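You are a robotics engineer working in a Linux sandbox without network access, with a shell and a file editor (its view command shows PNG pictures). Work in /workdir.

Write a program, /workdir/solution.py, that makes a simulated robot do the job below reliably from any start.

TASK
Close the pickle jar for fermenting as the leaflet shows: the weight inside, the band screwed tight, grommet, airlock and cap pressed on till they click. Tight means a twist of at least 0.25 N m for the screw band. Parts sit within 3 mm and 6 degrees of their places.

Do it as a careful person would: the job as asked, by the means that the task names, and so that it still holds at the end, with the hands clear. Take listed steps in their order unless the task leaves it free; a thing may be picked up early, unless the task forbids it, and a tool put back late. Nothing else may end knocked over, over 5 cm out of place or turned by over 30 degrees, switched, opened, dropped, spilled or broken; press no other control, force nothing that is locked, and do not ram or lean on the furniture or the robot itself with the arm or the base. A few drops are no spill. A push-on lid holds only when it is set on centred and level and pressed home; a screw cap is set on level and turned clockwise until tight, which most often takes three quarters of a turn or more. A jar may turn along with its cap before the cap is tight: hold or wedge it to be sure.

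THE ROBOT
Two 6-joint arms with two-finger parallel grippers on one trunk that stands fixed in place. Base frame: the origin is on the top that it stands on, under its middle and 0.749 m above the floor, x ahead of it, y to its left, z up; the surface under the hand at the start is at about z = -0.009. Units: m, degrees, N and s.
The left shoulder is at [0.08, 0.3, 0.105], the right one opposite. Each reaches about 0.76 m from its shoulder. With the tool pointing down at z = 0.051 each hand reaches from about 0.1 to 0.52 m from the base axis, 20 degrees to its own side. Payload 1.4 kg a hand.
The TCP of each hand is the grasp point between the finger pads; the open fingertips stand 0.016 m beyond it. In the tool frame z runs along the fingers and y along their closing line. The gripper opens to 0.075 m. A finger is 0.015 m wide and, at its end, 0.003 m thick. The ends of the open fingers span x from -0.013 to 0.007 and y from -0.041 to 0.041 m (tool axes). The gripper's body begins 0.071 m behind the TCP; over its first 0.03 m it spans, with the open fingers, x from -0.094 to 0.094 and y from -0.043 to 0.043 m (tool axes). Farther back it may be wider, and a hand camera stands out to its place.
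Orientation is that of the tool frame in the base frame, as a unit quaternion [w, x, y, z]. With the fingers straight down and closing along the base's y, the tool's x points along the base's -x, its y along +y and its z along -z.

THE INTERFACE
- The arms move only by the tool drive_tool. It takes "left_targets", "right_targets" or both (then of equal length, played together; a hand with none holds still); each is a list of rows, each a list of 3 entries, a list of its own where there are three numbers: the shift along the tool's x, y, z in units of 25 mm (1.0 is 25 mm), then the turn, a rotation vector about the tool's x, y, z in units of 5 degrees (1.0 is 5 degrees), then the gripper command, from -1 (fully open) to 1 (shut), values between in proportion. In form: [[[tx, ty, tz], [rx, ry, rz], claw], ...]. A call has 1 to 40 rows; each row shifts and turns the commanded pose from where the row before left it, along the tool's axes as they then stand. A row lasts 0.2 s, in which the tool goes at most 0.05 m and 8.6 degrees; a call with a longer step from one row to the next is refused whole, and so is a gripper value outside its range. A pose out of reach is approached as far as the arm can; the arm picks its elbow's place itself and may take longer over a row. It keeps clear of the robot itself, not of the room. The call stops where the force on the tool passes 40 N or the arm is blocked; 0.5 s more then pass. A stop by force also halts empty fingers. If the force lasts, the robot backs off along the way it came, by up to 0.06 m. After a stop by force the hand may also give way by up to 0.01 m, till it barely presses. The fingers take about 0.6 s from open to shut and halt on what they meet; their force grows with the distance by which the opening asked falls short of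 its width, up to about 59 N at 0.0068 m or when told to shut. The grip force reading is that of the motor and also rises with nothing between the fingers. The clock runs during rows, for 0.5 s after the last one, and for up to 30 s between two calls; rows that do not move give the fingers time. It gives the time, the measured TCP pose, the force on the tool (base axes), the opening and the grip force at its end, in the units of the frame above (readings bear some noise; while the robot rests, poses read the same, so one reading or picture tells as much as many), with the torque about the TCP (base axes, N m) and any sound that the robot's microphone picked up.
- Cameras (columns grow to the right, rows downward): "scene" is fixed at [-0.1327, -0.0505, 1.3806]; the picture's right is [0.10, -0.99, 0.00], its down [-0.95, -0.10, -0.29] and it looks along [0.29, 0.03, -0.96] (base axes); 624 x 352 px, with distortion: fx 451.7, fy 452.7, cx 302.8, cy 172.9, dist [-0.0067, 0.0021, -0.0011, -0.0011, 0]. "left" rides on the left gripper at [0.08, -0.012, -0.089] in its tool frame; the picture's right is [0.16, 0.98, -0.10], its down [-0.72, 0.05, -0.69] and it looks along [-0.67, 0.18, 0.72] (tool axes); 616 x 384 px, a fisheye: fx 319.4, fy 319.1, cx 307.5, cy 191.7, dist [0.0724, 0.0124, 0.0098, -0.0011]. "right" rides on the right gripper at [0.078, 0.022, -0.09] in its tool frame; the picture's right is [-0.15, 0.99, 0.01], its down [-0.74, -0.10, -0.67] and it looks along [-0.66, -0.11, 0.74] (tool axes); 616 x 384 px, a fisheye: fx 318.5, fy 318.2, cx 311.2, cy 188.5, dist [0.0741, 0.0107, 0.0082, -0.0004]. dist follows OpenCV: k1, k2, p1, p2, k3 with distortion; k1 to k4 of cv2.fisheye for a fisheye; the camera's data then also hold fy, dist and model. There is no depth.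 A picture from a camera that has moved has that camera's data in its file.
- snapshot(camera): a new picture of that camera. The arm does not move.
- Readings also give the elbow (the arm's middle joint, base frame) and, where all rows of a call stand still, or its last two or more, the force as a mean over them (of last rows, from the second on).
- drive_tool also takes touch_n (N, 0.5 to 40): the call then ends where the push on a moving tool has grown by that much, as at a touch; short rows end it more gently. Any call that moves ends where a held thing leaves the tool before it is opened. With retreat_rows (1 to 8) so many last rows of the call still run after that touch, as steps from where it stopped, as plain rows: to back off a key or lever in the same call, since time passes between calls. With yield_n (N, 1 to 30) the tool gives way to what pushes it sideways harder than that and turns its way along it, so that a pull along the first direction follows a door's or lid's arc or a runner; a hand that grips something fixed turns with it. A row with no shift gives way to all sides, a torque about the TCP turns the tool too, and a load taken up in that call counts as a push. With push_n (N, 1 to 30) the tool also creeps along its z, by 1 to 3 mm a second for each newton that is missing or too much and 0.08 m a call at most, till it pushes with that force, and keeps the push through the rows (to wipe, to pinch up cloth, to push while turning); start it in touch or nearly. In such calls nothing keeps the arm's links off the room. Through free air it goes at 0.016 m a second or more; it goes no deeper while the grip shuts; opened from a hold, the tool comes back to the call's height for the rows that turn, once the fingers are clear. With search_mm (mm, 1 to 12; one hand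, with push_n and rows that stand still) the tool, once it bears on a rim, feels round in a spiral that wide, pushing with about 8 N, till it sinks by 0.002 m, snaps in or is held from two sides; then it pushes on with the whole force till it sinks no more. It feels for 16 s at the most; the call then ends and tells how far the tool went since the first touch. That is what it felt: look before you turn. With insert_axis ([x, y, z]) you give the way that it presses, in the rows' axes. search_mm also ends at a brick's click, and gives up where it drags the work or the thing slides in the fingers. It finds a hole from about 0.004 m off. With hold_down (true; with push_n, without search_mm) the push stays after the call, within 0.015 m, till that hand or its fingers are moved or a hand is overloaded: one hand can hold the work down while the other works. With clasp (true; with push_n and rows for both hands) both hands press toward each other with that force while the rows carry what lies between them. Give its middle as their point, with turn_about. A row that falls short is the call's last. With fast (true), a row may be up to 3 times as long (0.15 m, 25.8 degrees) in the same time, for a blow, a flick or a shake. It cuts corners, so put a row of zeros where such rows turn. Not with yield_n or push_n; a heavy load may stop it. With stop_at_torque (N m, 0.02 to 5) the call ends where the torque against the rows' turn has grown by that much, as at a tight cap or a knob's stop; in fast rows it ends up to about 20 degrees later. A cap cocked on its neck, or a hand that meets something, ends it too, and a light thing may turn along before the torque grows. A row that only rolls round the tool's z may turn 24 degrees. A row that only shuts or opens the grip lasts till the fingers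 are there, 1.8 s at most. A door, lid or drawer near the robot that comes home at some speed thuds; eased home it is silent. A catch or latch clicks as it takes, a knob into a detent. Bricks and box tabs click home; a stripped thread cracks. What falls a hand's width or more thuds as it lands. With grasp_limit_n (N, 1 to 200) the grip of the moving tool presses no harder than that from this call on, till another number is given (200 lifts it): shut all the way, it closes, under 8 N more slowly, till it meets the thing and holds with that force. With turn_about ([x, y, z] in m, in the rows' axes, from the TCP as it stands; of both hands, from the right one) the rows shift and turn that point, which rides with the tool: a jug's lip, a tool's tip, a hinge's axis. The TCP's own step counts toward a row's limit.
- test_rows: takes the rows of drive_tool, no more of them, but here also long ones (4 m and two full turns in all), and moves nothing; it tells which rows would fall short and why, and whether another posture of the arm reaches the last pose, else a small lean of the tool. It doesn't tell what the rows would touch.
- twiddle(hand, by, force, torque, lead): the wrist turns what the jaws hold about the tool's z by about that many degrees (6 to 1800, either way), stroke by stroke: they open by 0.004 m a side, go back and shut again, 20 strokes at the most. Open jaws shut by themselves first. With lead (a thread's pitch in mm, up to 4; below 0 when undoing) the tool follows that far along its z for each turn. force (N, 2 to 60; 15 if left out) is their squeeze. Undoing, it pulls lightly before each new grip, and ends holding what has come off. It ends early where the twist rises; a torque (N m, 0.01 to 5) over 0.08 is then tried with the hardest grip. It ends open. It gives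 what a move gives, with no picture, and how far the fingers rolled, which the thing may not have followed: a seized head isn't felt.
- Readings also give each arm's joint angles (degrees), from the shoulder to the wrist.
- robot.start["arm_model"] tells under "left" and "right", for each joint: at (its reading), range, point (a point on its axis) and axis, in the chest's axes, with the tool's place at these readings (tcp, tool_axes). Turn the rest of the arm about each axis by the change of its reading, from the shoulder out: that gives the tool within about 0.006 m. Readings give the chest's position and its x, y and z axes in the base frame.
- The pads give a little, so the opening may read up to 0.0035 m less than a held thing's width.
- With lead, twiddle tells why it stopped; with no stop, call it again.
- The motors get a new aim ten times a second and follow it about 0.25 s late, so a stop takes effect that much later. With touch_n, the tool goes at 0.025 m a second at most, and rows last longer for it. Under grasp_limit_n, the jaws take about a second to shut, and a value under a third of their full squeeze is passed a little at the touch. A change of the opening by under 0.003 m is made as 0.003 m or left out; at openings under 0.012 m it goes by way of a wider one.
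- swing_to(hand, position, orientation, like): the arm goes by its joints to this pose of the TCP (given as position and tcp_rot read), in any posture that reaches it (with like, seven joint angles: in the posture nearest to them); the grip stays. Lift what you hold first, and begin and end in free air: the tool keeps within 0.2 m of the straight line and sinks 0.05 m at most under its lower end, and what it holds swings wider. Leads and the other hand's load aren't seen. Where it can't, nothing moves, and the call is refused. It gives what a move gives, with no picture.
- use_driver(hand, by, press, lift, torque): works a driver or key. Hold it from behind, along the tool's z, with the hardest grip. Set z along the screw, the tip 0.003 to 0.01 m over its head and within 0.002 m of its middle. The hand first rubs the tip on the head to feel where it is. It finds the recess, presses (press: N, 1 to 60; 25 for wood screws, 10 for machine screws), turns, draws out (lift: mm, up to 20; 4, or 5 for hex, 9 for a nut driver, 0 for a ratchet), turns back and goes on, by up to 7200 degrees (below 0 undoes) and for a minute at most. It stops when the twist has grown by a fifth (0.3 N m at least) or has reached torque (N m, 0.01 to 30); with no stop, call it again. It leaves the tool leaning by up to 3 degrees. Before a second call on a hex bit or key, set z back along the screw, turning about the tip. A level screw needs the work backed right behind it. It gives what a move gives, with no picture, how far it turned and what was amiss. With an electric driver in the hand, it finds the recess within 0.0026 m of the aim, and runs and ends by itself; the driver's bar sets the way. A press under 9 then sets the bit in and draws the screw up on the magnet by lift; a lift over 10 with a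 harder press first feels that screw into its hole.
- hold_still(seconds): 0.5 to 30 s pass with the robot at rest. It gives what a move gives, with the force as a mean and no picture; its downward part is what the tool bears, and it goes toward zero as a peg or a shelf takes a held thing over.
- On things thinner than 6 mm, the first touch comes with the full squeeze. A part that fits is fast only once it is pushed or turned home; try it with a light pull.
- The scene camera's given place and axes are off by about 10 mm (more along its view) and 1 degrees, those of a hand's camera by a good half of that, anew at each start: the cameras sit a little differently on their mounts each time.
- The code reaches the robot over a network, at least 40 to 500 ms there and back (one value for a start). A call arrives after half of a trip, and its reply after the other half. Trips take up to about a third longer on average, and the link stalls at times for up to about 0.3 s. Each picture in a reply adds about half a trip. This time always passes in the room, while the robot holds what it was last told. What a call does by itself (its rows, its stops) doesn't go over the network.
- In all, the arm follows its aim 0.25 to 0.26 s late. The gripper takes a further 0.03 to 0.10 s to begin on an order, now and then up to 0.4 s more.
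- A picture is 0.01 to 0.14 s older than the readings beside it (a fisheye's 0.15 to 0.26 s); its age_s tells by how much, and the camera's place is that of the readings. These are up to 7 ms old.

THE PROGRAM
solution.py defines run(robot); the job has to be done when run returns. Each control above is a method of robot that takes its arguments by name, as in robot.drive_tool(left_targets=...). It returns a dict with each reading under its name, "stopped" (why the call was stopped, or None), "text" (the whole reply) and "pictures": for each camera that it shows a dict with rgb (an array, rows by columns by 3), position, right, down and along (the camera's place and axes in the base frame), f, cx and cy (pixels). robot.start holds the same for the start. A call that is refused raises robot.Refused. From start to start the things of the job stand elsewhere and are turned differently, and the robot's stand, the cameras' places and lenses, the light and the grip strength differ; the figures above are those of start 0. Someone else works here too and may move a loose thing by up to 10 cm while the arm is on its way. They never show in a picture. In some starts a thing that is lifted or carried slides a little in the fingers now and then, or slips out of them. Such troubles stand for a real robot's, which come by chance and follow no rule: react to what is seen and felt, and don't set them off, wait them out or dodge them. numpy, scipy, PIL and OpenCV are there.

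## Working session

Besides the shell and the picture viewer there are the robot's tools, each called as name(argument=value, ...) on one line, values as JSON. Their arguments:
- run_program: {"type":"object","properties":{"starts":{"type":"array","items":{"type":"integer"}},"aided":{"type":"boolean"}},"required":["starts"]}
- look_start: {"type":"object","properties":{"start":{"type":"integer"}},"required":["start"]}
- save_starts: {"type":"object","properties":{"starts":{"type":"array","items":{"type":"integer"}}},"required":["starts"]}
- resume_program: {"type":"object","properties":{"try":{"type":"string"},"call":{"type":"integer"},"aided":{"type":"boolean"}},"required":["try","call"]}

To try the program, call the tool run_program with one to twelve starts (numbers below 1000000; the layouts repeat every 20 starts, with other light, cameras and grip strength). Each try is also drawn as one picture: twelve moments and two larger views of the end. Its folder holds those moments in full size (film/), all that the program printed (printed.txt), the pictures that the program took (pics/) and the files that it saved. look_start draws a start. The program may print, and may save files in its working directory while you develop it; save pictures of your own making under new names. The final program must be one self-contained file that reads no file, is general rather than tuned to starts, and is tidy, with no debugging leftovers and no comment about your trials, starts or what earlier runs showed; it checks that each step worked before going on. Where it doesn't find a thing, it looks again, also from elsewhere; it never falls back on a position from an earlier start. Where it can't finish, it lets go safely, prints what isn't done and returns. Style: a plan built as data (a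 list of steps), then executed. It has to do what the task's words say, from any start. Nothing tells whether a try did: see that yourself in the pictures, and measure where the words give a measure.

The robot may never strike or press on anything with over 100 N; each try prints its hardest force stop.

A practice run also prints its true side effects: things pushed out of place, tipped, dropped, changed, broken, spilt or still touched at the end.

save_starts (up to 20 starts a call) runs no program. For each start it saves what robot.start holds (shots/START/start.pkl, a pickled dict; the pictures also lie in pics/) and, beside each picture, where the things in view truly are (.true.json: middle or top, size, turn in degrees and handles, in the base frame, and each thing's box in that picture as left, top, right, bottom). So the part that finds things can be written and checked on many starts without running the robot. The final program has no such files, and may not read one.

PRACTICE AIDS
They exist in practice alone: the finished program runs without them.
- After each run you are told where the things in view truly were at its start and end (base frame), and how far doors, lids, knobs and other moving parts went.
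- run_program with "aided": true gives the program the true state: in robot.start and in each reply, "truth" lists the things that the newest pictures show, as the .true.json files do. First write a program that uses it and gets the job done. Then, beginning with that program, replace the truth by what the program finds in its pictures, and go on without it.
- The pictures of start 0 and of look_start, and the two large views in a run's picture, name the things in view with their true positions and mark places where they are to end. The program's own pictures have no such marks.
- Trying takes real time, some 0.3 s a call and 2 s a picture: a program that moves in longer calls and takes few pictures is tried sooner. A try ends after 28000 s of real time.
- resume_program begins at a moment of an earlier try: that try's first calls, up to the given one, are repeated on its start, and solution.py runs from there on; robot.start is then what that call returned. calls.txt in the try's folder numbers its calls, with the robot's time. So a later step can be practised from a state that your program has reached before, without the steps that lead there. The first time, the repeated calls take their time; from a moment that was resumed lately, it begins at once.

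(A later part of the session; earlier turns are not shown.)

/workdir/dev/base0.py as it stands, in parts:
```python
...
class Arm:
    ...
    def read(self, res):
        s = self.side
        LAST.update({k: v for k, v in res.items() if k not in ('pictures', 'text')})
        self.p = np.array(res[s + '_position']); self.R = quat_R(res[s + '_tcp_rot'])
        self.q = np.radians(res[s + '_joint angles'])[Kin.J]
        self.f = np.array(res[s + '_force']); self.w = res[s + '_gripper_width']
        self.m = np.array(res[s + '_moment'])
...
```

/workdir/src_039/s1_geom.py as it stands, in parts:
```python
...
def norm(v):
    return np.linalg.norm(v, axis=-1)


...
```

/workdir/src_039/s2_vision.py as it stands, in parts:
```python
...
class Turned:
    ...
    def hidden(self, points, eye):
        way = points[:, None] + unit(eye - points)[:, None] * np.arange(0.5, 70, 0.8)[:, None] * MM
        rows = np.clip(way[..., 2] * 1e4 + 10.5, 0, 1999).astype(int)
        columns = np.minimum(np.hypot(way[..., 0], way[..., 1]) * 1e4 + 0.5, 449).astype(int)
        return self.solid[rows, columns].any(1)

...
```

run_program(starts=[524,525,526,527,528,529,530,531,533,544,547,550])

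```text
start 524: the program ran to its end; ended at 1126 s after 554 calls; force stops 0; side effects: none; picture: runs/041_start524/film.png
truly, at the start (base frame, m): pickle jar middle [0.153, 0.052, 0.07], turned -140.0 degrees; glass weight middle [0.459, 0.18, 0.005], turned -53.0 degrees; sealing ring middle [0.359, 0.238, -0.003], turned 159.0 degrees; vented lid middle [0.348, -0.089, 0.013], turned -60.0 degrees; airlock float middle [-0.018, -0.113, 0.004], turned 61.0 degrees; screw band middle [0.449, 0.04, 0.018], turned -13.0 degrees; grommet middle [0.266, 0.194, 0.015], turned -57.0 degrees; airlock middle [0.227, -0.15, 0.042], turned -116.0 degrees; airlock cap middle [0.293, -0.198, 0.014], turned -96.0 degrees; pickling leaflet middle [0.358, -0.344, 0.126], turned -126.0 degrees; pickling board middle [0.258, -0.023, 0.009], turned -126.0 degrees
truly, at the end (base frame, m): pickle jar middle [0.243, 0.021, 0.07], turned -137.0 degrees; glass weight middle [0.244, 0.019, 0.118], turned -103.0 degrees; vented lid middle [0.243, 0.02, 0.134], turned -60.0 degrees; screw band middle [0.243, 0.021, 0.131], turned 124.0 degrees; grommet middle [0.243, 0.02, 0.139], turned -83.0 degrees; airlock middle [0.243, 0.02, 0.163], turned -101.0 degrees; airlock cap middle [0.243, 0.02, 0.189], turned -12.0 degrees; pickling leaflet middle [0.358, -0.344, 0.126], turned -126.0 degrees
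Setback: there is no way to grip the airlock float.
The jar is closed.

start 525: the program ran to its end; ended at 1136 s after 554 calls; force stops 0; side effects: none; picture: runs/041_start525/film.png
truly, at the start (base frame, m): pickle jar middle [0.339, 0.068, 0.072], turned 31.0 degrees; glass weight middle [0.397, 0.242, 0.022], turned 38.0 degrees; sealing ring middle [0.429, 0.14, 0.014], turned -134.0 degrees; vented lid middle [0.208, 0.26, 0.011], turned 62.0 degrees; airlock float middle [0.407, 0.073, 0.025], turned 63.0 degrees; screw band middle [0.209, 0.065, 0.02], turned -166.0 degrees; grommet middle [0.277, -0.1, 0.017], turned 121.0 degrees; airlock middle [0.371, -0.097, 0.044], turned -87.0 degrees; airlock cap middle [0.407, -0.167, 0.016], turned 16.0 degrees; pickling leaflet middle [0.606, -0.124, 0.128], turned -83.0 degrees; pickling board middle [0.314, 0.02, 0.011], turned -87.0 degrees
truly, at the end (base frame, m): pickle jar middle [0.28, 0.008, 0.072], turned 9.0 degrees; glass weight middle [0.281, 0.008, 0.12], turned -15.0 degrees; vented lid middle [0.281, 0.008, 0.135], turned 97.0 degrees; screw band middle [0.28, 0.008, 0.133], turned 1.0 degrees; grommet middle [0.281, 0.008, 0.141], turned 105.0 degrees; airlock middle [0.281, 0.008, 0.165], turned -36.0 degrees; airlock cap middle [0.281, 0.008, 0.191], turned 47.0 degrees; vinegar cruet middle [0.27, -0.75, 0.067], turned -104.0 degrees; cruet stand middle [0.379, -0.761, 0.01], turned -86.0 degrees
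The jar is closed.

start 526: the program ran to its end; ended at 1188 s after 594 calls; force stops 0; side effects: none; picture: runs/041_start526/film.png
truly, at the start (base frame, m): pickle jar middle [0.4, 0.05, 0.075], turned 164.0 degrees; glass weight middle [0.099, -0.143, 0.024], turned -144.0 degrees; sealing ring middle [0.189, -0.071, 0.017], turned -111.0 degrees; vented lid middle [0.268, 0.043, 0.017], turned 165.0 degrees; airlock float middle [0.196, 0.119, 0.028], turned -134.0 degrees; screw band middle [0.132, 0.073, 0.02], turned -66.0 degrees; grommet middle [0.295, -0.029, 0.02], turned 76.0 degrees; airlock middle [0.24, -0.128, 0.046], turned 89.0 degrees; airlock cap middle [0.287, -0.151, 0.019], turned -118.0 degrees; pickling leaflet middle [0.379, -0.306, 0.13], turned -125.0 degrees; pickling board middle [0.261, 0.0, 0.014], turned -122.0 degrees
truly, at the end (base frame, m): pickle jar middle [0.303, 0.131, 0.075], turned 168.0 degrees; vented lid middle [0.304, 0.131, 0.138], turned -110.0 degrees; screw band middle [0.303, 0.131, 0.136], turned -161.0 degrees; grommet middle [0.304, 0.131, 0.144], turned 92.0 degrees; airlock middle [0.304, 0.131, 0.167], turned 122.0 degrees; airlock cap middle [0.304, 0.131, 0.194], turned -94.0 degrees; pickling leaflet middle [0.379, -0.306, 0.13], turned -125.0 degrees
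The jar is closed.

start 527: the program ran to its end; ended at 1111 s after 598 calls; force stops 0; side effects: none; picture: runs/041_start527/film.png
truly, at the start (base frame, m): pickle jar middle [0.394, 0.193, 0.069], turned -67.0 degrees; glass weight middle [0.137, 0.14, 0.013], turned -36.0 degrees; sealing ring middle [0.318, 0.394, -0.004], turned -134.0 degrees; vented lid middle [0.154, 0.321, 0.012], turned -82.0 degrees; airlock float middle [0.234, -0.104, 0.022], turned -50.0 degrees; screw band middle [0.185, 0.247, 0.017], turned 24.0 degrees; grommet middle [0.321, 0.165, 0.014], turned -147.0 degrees; airlock middle [0.346, 0.004, 0.041], turned -87.0 degrees; airlock cap middle [0.372, -0.123, 0.008], turned -7.0 degrees; pickling board middle [0.289, 0.121, 0.008], turned -87.0 degrees; pickling leaflet middle [0.562, -0.097, 0.125], turned -86.0 degrees; cruet stand middle [0.326, -0.713, 0.007], turned -87.0 degrees
truly, at the end (base frame, m): pickle jar middle [0.229, 0.006, 0.069], turned -114.0 degrees; glass weight middle [0.229, 0.005, 0.117], turned -170.0 degrees; vented lid middle [0.229, 0.006, 0.133], turned 180.0 degrees; screw band middle [0.229, 0.006, 0.13], turned 92.0 degrees; grommet middle [0.229, 0.006, 0.138], turned -179.0 degrees; airlock middle [0.229, 0.006, 0.162], turned 4.0 degrees; airlock cap middle [0.229, 0.006, 0.188], turned 4.0 degrees; vinegar cruet middle [0.207, -0.66, 0.064], turned -87.0 degrees; cruet stand middle [0.326, -0.713, 0.007], turned -87.0 degrees; pickling board middle [0.289, 0.121, 0.008], turned -87.0 degrees
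Setback: there is no way to grip the vented lid.
The jar is closed.

start 528: the program ran to its end; ended at 997 s after 529 calls; force stops 0; side effects: none; picture: runs/041_start528/film.png
truly, at the start (base frame, m): pickle jar middle [0.3, -0.174, 0.07], turned -52.0 degrees; glass weight middle [0.466, 0.162, 0.02], turned -67.0 degrees; sealing ring middle [0.358, 0.24, 0.012], turned 13.0 degrees; vented lid middle [0.411, 0.002, 0.013], turned -54.0 degrees; airlock float middle [0.304, -0.085, 0.023], turned -92.0 degrees; screw band middle [0.262, 0.01, 0.018], turned 33.0 degrees; grommet middle [0.28, 0.064, 0.015], turned -178.0 degrees; airlock middle [0.418, -0.059, 0.042], turned -59.0 degrees; airlock cap middle [0.42, -0.111, 0.014], turned 171.0 degrees; pickling board middle [0.347, 0.05, 0.009], turned -80.0 degrees; pickling leaflet middle [0.638, -0.091, 0.126], turned -81.0 degrees; vinegar cruet middle [0.342, -0.693, 0.065], turned -30.0 degrees
truly, at the end (base frame, m): pickle jar middle [0.256, 0.179, 0.07], turned -21.0 degrees; vented lid middle [0.256, 0.178, 0.134], turned -27.0 degrees; screw band middle [0.256, 0.179, 0.131], turned -141.0 degrees; grommet middle [0.256, 0.178, 0.139], turned -173.0 degrees; airlock middle [0.256, 0.178, 0.163], turned -46.0 degrees; airlock cap middle [0.256, 0.178, 0.19], turned -162.0 degrees; vinegar cruet middle [0.342, -0.693, 0.065], turned -30.0 degrees
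Setback: the jar is not where it was.
The jar is closed.

start 529: the program ran to its end; ended at 1257 s after 703 calls; force stops 0; side effects: none; picture: runs/041_start529/film.png
truly, at the start (base frame, m): pickle jar middle [0.172, 0.171, 0.073], turned 172.0 degrees; glass weight middle [0.372, -0.01, 0.022], turned -153.0 degrees; sealing ring middle [0.232, -0.158, 0.015], turned 113.0 degrees; airlock float middle [0.245, -0.324, 0.011], turned -70.0 degrees; screw band middle [0.326, 0.233, 0.014], turned -114.0 degrees; grommet middle [0.438, 0.072, 0.018], turned 143.0 degrees; airlock middle [0.383, -0.149, 0.044], turned -85.0 degrees; airlock cap middle [0.392, -0.267, 0.017], turned 109.0 degrees; pickling leaflet middle [0.597, -0.243, 0.128], turned -89.0 degrees; pickling board middle [0.323, -0.033, 0.012], turned -85.0 degrees
truly, at the end (base frame, m): pickle jar middle [0.257, 0.077, 0.073], turned 150.0 degrees; glass weight middle [0.258, 0.077, 0.12], turned 154.0 degrees; vented lid middle [0.257, 0.076, 0.136], turned -112.0 degrees; airlock float middle [0.258, 0.076, 0.175], turned 31.0 degrees; screw band middle [0.257, 0.077, 0.134], turned 6.0 degrees; grommet middle [0.257, 0.076, 0.142], turned 115.0 degrees; airlock middle [0.257, 0.076, 0.165], turned -45.0 degrees; airlock cap middle [0.257, 0.076, 0.192], turned 164.0 degrees; side tie middle [0.057, 0.837, 0.002], turned -89.0 degrees; vinegar cruet middle [0.245, -0.801, 0.068], turned -104.0 degrees; rack upright middle [0.293, 0.78, 0.068], turned -80.0 degrees
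Setback: the sealing ring does not go in.
Setback: the sealing ring is not in its place.
The jar is closed.

start 530: the program ran to its end; ended at 948 s after 501 calls; force stops 0; side effects: none; picture: runs/041_start530/film.png
truly, at the start (base frame, m): pickle jar middle [0.229, 0.039, 0.077], turned -13.0 degrees; glass weight middle [0.195, 0.319, 0.018], turned 12.0 degrees; sealing ring middle [0.167, 0.169, 0.019], turned -63.0 degrees; vented lid middle [0.288, 0.297, 0.019], turned -67.0 degrees; airlock float middle [0.241, -0.154, 0.03], turned -134.0 degrees; screw band middle [0.361, 0.054, 0.025], turned 83.0 degrees; grommet middle [0.179, -0.047, 0.022], turned -86.0 degrees; airlock middle [0.339, -0.053, 0.048], turned -93.0 degrees; airlock cap middle [0.281, -0.202, 0.006], turned -70.0 degrees; pickling leaflet middle [0.549, -0.145, 0.133], turned -87.0 degrees; pickling board middle [0.281, 0.064, 0.016], turned -86.0 degrees
truly, at the end (base frame, m): pickle jar middle [0.23, 0.04, 0.077], turned -20.0 degrees; vented lid middle [0.229, 0.04, 0.14], turned -133.0 degrees; airlock float middle [0.23, 0.039, 0.179], turned -107.0 degrees; screw band middle [0.23, 0.04, 0.138], turned 157.0 degrees; grommet middle [0.229, 0.04, 0.146], turned -50.0 degrees; airlock middle [0.229, 0.04, 0.17], turned -74.0 degrees; airlock cap middle [0.229, 0.04, 0.196], turned -96.0 degrees; vinegar cruet middle [0.181, -0.749, 0.072], turned -44.0 degrees; cruet stand middle [0.318, -0.781, 0.015], turned -87.0 degrees
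The jar is closed.

start 531: the program ran to its end; ended at 1020 s after 532 calls; force stops 0; side effects: none; picture: runs/041_start531/film.png
truly, at the start (base frame, m): pickle jar middle [0.226, -0.187, 0.067], turned 154.0 degrees; glass weight middle [0.143, 0.023, 0.025], turned 96.0 degrees; sealing ring middle [0.392, 0.309, 0.017], turned -86.0 degrees; vented lid middle [0.374, 0.095, 0.018], turned 106.0 degrees; airlock float middle [0.217, 0.22, 0.028], turned 119.0 degrees; screw band middle [0.379, 0.228, 0.023], turned 97.0 degrees; grommet middle [0.226, -0.03, 0.02], turned 70.0 degrees; airlock middle [0.317, -0.023, 0.047], turned -91.0 degrees; airlock cap middle [0.357, -0.069, 0.019], turned 103.0 degrees; pickling leaflet middle [0.525, -0.111, 0.131], turned -93.0 degrees; pickling board middle [0.268, 0.098, 0.014], turned -91.0 degrees
truly, at the end (base frame, m): pickle jar middle [0.269, 0.081, 0.075], turned -176.0 degrees; vented lid middle [0.269, 0.081, 0.139], turned 10.0 degrees; screw band middle [0.269, 0.081, 0.136], turned -138.0 degrees; grommet middle [0.269, 0.081, 0.144], turned 100.0 degrees; airlock middle [0.269, 0.081, 0.168], turned -107.0 degrees; airlock cap middle [0.269, 0.081, 0.194], turned 110.0 degrees; vinegar cruet middle [0.034, -0.639, 0.07], turned -48.0 degrees; cruet stand middle [0.204, -0.695, 0.013], turned -112.0 degrees; cruet leaflet middle [0.469, -0.779, 0.131], turned -93.0 degrees
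Setback: the jar is not where it was.
The jar is closed.

start 533: the program ran to its end; ended at 1168 s after 523 calls; force stops 0; side effects: none; picture: runs/041_start533/film.png
truly, at the start (base frame, m): pickle jar middle [0.285, 0.157, 0.069], turned -104.0 degrees; glass weight middle [0.2, 0.036, 0.019], turned -171.0 degrees; sealing ring middle [0.368, 0.146, 0.011], turned -179.0 degrees; vented lid middle [0.147, 0.208, 0.012], turned -129.0 degrees; airlock float middle [0.2, -0.115, 0.007], turned 45.0 degrees; screw band middle [0.314, 0.378, 0.017], turned 154.0 degrees; grommet middle [0.38, 0.284, 0.014], turned 178.0 degrees; airlock middle [0.333, 0.045, 0.041], turned -90.0 degrees; airlock cap middle [0.391, -0.01, 0.013], turned 144.0 degrees; pickling board middle [0.282, 0.165, 0.008], turned -90.0 degrees; pickling leaflet middle [0.565, -0.044, 0.125], turned -88.0 degrees; vinegar cruet middle [0.208, -0.631, 0.064], turned -87.0 degrees; cruet stand middle [0.326, -0.684, 0.007], turned -87.0 degrees
truly, at the end (base frame, m): pickle jar middle [0.286, 0.159, 0.069], turned -111.0 degrees; vented lid middle [0.287, 0.158, 0.132], turned -157.0 degrees; screw band middle [0.286, 0.159, 0.13], turned -88.0 degrees; airlock middle [0.287, 0.158, 0.162], turned -85.0 degrees; airlock cap middle [0.287, 0.158, 0.188], turned 149.0 degrees; vinegar cruet middle [0.208, -0.631, 0.064], turned -87.0 degrees; cruet stand middle [0.326, -0.684, 0.007], turned -87.0 degrees; pickling board middle [0.282, 0.165, 0.008], turned -90.0 degrees
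The jar is closed.

start 544: the program ran to its end; ended at 1099 s after 611 calls; force stops 0; side effects: none; picture: runs/041_start544/film.png
truly, at the start (base frame, m): pickle jar middle [0.153, 0.052, 0.07], turned -140.0 degrees; glass weight middle [0.459, 0.18, 0.005], turned -53.0 degrees; sealing ring middle [0.359, 0.238, -0.003], turned 159.0 degrees; vented lid middle [0.348, -0.089, 0.013], turned -60.0 degrees; airlock float middle [-0.017, -0.112, 0.004], turned 151.0 degrees; screw band middle [0.449, 0.04, 0.018], turned -13.0 degrees; grommet middle [0.266, 0.194, 0.015], turned -57.0 degrees; airlock middle [0.227, -0.15, 0.042], turned -116.0 degrees; airlock cap middle [0.293, -0.198, 0.014], turned -96.0 degrees; pickling leaflet middle [0.358, -0.344, 0.126], turned -126.0 degrees; pickling board middle [0.258, -0.023, 0.009], turned -126.0 degrees
truly, at the end (base frame, m): pickle jar middle [0.244, 0.015, 0.07], turned -128.0 degrees; glass weight middle [0.243, 0.013, 0.118], turned -93.0 degrees; vented lid middle [0.243, 0.015, 0.134], turned -5.0 degrees; screw band middle [0.244, 0.015, 0.131], turned 122.0 degrees; grommet middle [0.243, 0.015, 0.139], turned -77.0 degrees; airlock middle [0.243, 0.015, 0.163], turned -93.0 degrees; airlock cap middle [0.243, 0.015, 0.189], turned -12.0 degrees; pickling leaflet middle [0.358, -0.344, 0.126], turned -126.0 degrees
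Setback: there is no way to grip the airlock float.
Setback: there is no way to grip the airlock float.
The jar is closed.

start 547: the program ran to its end; ended at 1411 s after 644 calls; force stops 0; side effects: none; picture: runs/041_start547/film.png
truly, at the start (base frame, m): pickle jar middle [0.394, 0.193, 0.069], turned -67.0 degrees; glass weight middle [0.137, 0.14, 0.013], turned -36.0 degrees; sealing ring middle [0.318, 0.394, -0.004], turned -134.0 degrees; vented lid middle [0.154, 0.321, 0.012], turned -82.0 degrees; airlock float middle [0.234, -0.104, 0.022], turned -50.0 degrees; screw band middle [0.185, 0.247, 0.017], turned 24.0 degrees; grommet middle [0.321, 0.165, 0.014], turned -147.0 degrees; airlock middle [0.346, 0.004, 0.041], turned -87.0 degrees; airlock cap middle [0.372, -0.123, 0.008], turned -7.0 degrees; pickling board middle [0.289, 0.121, 0.008], turned -87.0 degrees; pickling leaflet middle [0.562, -0.097, 0.125], turned -86.0 degrees; cruet stand middle [0.326, -0.713, 0.007], turned -87.0 degrees
truly, at the end (base frame, m): pickle jar middle [0.213, 0.038, 0.069], turned -113.0 degrees; glass weight middle [0.214, 0.038, 0.117], turned -160.0 degrees; vented lid middle [0.214, 0.039, 0.133], turned -106.0 degrees; screw band middle [0.213, 0.038, 0.13], turned 163.0 degrees; grommet middle [0.214, 0.039, 0.138], turned 170.0 degrees; airlock middle [0.214, 0.039, 0.162], turned -87.0 degrees; airlock cap middle [0.214, 0.039, 0.188], turned 6.0 degrees; vinegar cruet middle [0.207, -0.66, 0.064], turned -87.0 degrees; cruet stand middle [0.326, -0.713, 0.007], turned -87.0 degrees; pickling board middle [0.289, 0.122, 0.008], turned -87.0 degrees
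Setback: the top of the jar is not where it was.
The jar is closed.

start 550: the program ran to its end; ended at 944 s after 512 calls; force stops 0; side effects: none; picture: runs/041_start550/film.png
truly, at the start (base frame, m): pickle jar middle [0.229, 0.039, 0.077], turned -13.0 degrees; glass weight middle [0.195, 0.319, 0.018], turned 12.0 degrees; sealing ring middle [0.167, 0.169, 0.019], turned -63.0 degrees; vented lid middle [0.288, 0.297, 0.019], turned -67.0 degrees; airlock float middle [0.241, -0.154, 0.03], turned -134.0 degrees; screw band middle [0.361, 0.054, 0.025], turned 83.0 degrees; grommet middle [0.179, -0.047, 0.022], turned -86.0 degrees; airlock middle [0.339, -0.053, 0.048], turned -93.0 degrees; airlock cap middle [0.281, -0.202, 0.006], turned -70.0 degrees; pickling leaflet middle [0.549, -0.145, 0.133], turned -87.0 degrees; pickling board middle [0.281, 0.064, 0.016], turned -86.0 degrees
truly, at the end (base frame, m): pickle jar middle [0.231, 0.04, 0.077], turned -21.0 degrees; glass weight middle [0.232, 0.038, 0.124], turned -104.0 degrees; vented lid middle [0.232, 0.039, 0.14], turned -133.0 degrees; airlock float middle [0.232, 0.04, 0.179], turned -101.0 degrees; screw band middle [0.231, 0.04, 0.138], turned -131.0 degrees; grommet middle [0.232, 0.039, 0.146], turned -83.0 degrees; airlock middle [0.232, 0.039, 0.169], turned -74.0 degrees; airlock cap middle [0.232, 0.039, 0.196], turned -100.0 degrees; vinegar cruet middle [0.181, -0.749, 0.072], turned -44.0 degrees; cruet stand middle [0.318, -0.781, 0.015], turned -87.0 degrees
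The jar is closed.
```

```bash
cd /workdir/dev && cat ../runs/041_start529/pics/000_left.json | head -c 600; echo; cat > t_hidden.py <<'E'
import glob,json,cv2,numpy as np
J={512:(.259,-.026,.074),513:(.333,-.126,.054),514:(.313,.043,.069),515:(.276,.037,.07),516:(.264,.027,.07),517:(.279,.001,.07),518:(.243,-.084,.075),519:(.225,-.002,.077),520:(.301,.158,.068),521:(.243,.059,.07),522:(.268,.055,.072),523:(.274,.073,.073),
524:(.243,.021,.07),525:(.28,.008,.072),526:(.303,.131,.075),527:(.229,.006,.069),528:(.256,.179,.07),529:(.257,.077,.073),530:(.23,.04,.077),531:(.269,.081,.075),533:(.286,.159,.069),544:(.244,.015,.07),547:(.213,.038,.069),550:(.231,.04,.077)}
def crop(f,P,half,S=150):
    c=json.load(open(f[:-4]+'.json')); d=np.array(P)-c['position']; v=np.array([d@np.array(c[k]) for k in('right','down','along')]); D=np.linalg.norm(v)
    th=np.arccos(v[2]/D); r=np.hypot(*v[:2]); u=np.array([c['cx'],c['cy']])+c['f']*th*(1+.073*th*th)*v[:2]/r
    if th>.6: return None,D
    k=S/2/(half/D*c['f']); M=np.array([[-k,0,S/2+k*u[0]],[0,-k,S/2+k*u[1]]])
    return cv2.warpAffine(cv2.imread(f),M,(S,S),flags=cv2.INTER_CUBIC),D
tiles=[]
for s,p in J.items():
    d=glob.glob(f'../runs/04[01]_start{s}')[0]; F=sorted((f for f in glob.glob(d+'/pics/*.png') if 'scene' not in f),key=lambda f:int(f.split('/')[-1].split('_')[0]))
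    best=(-1,None)
    for f in F[12:int(len(F)*.66)]:
        im,D=crop(f,np.add(p,(0,0,.062)),.048)
        if im is None or not .17<D<.3: continue
        b,g,r=np.moveaxis(im.astype(float)+5,2,0); red=(r>1.7*g)&(b>.62*g); green=(g>1.0*r)
        sc=red.mean()*(.02+green[45:105,45:105].mean())**.3
        if sc>best[0]: best=(sc,im)
    fl=(-1,None)
    for f in F[-9:]:
        im,D=crop(f,np.add(p,(0,0,.1)),.048)
        if im is None or D>.33: continue
        b,g,r=np.moveaxis(im.astype(float)+5,2,0); sc=(b>1.25*r).mean()*(f in F[-7:])+1e-4*(D>.17)
        if sc>fl[0]: fl=(sc,im)
    t=np.hstack([x if x is not None else np.zeros((150,150,3),np.uint8) for x in(best[1],fl[1])]); t=(255*(t/255.)**.75).astype(np.uint8)
    cv2.putText(t,str(s),(2,14),0,.5,(0,0,0),3); cv2.putText(t,str(s),(2,14),0,.5,(0,255,0),1); tiles.append(t)
cv2.imwrite('../v/hidden.png',np.vstack([np.hstack(tiles[i:i+4]) for i in range(0,24,4)]))
E
python t_hidden.py
```

```text
{"position": [0.3155, 0.2826, 0.222], "right": [-0.1906, 0.9804, 0.0495], "down": [0.7639, 0.1165, 0.6347], "along": [0.6165, 0.1589, -0.7712], "f": 316.5, "cx": 317.7, "cy": 200.0, "fy": 316.2, "dist": [0.0625, 0.0055, 0.0097, -0.0011], "model": "fisheye", "age_s": 0.24}
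```

View /workdir/v/hidden.png

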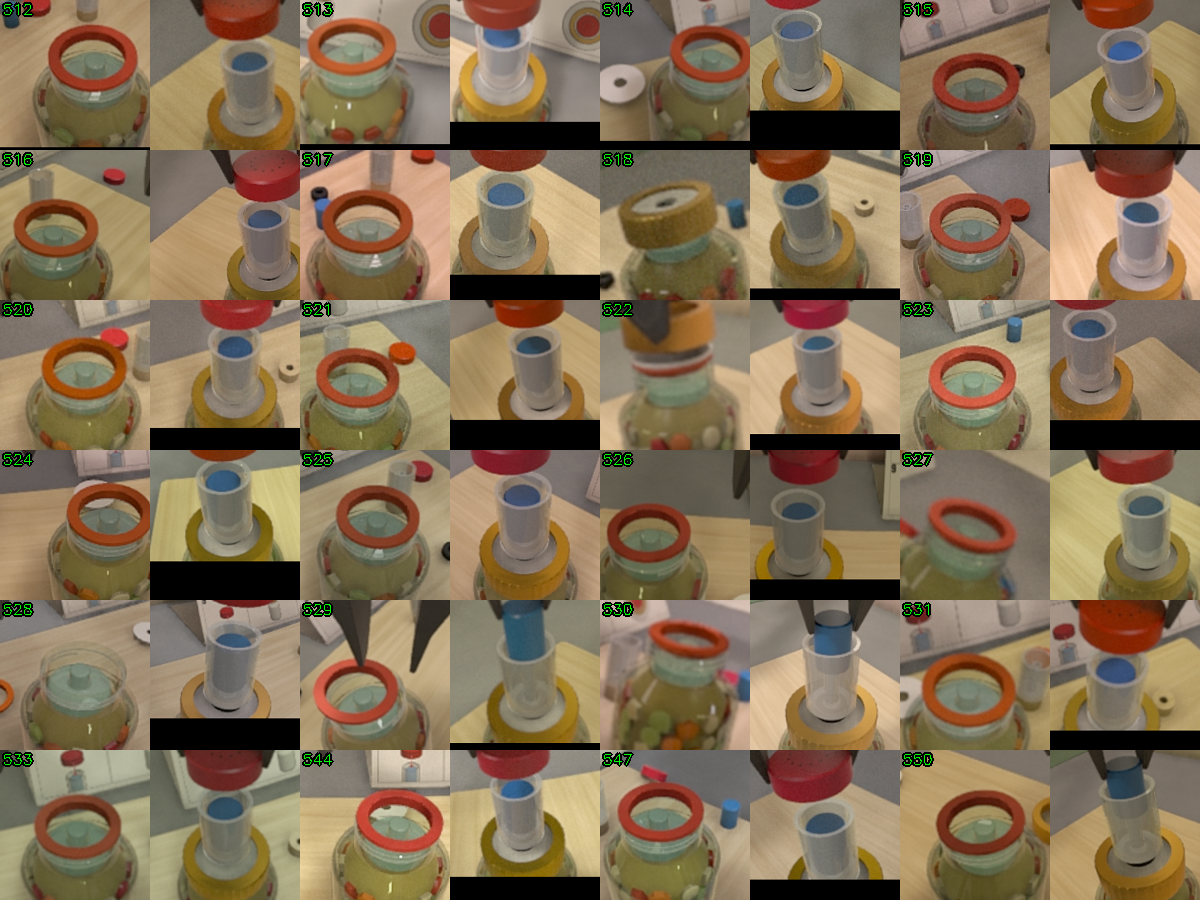

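```bash
cd /workdir/dev && cat > t_hidden2.py <<'E'
exec(open('t_hidden.py').read().split('tiles=[]')[0])
rows=[]
for s in (518,528,529):
    d=glob.glob(f'../runs/04[01]_start{s}')[0]; F=sorted((f for f in glob.glob(d+'/pics/*.png') if 'scene' not in f),key=lambda f:int(f.split('/')[-1].split('_')[0])); T=[]
    for f in F[21:]:
        im,D=crop(f,np.add(J[s],(0,0,.062)),.048)
        if im is not None and .165<D<.33:
            im=(255*(im/255.)**.75).astype(np.uint8); cv2.putText(im,f"{s}:{f.split('/')[-1][:5]}",(2,14),0,.45,(0,255,0),1); T.append(im)
    T=(T+[np.zeros((150,150,3),np.uint8)]*16)[:16]; rows+=[np.hstack(T[:8]),np.hstack(T[8:])]
cv2.imwrite('../v/hidden2.png',np.vstack(rows))
E
python t_hidden2.py; cd ..; cmp solution.py runs/041_start550/solution.py && cmp solution.py runs/040_start512/solution.py && echo same file
```

```text
same file
```

View /workdir/v/hidden2.png

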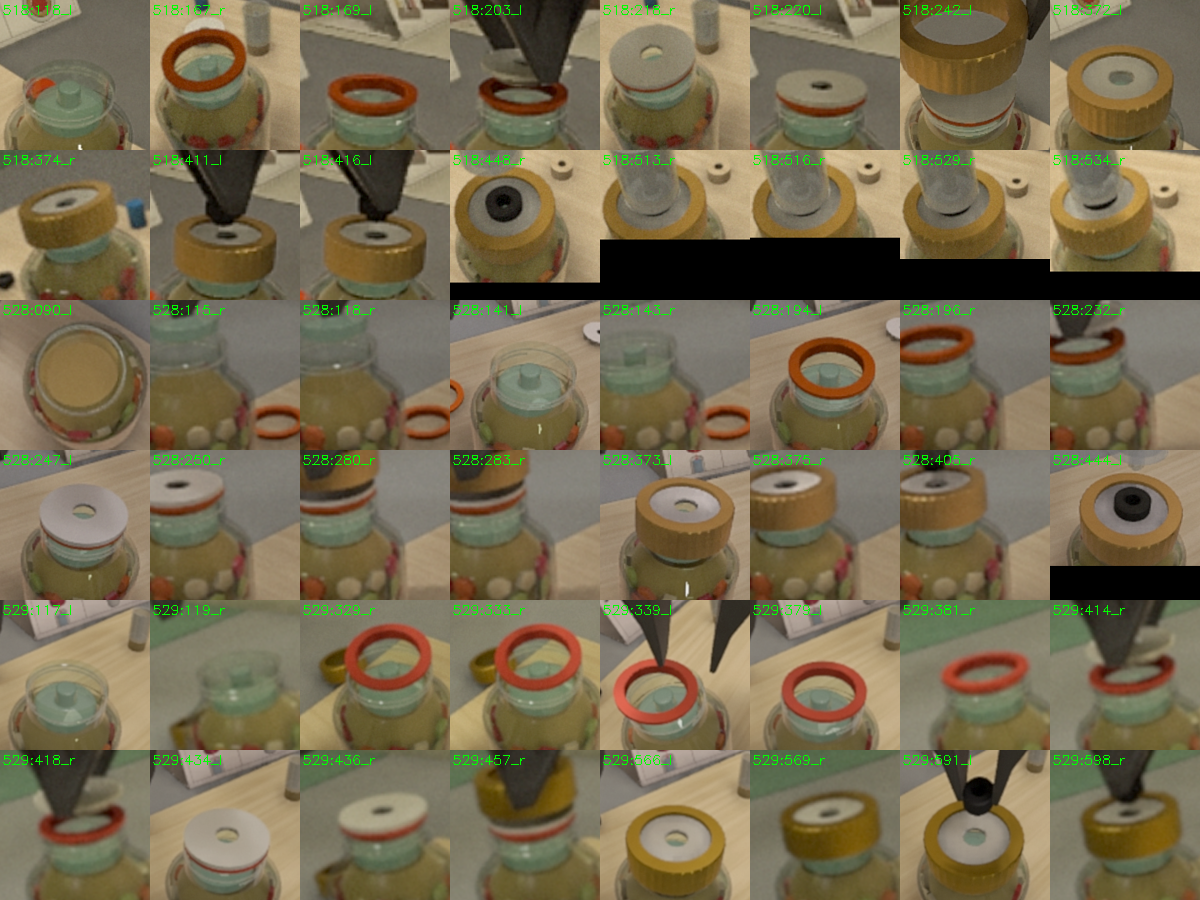

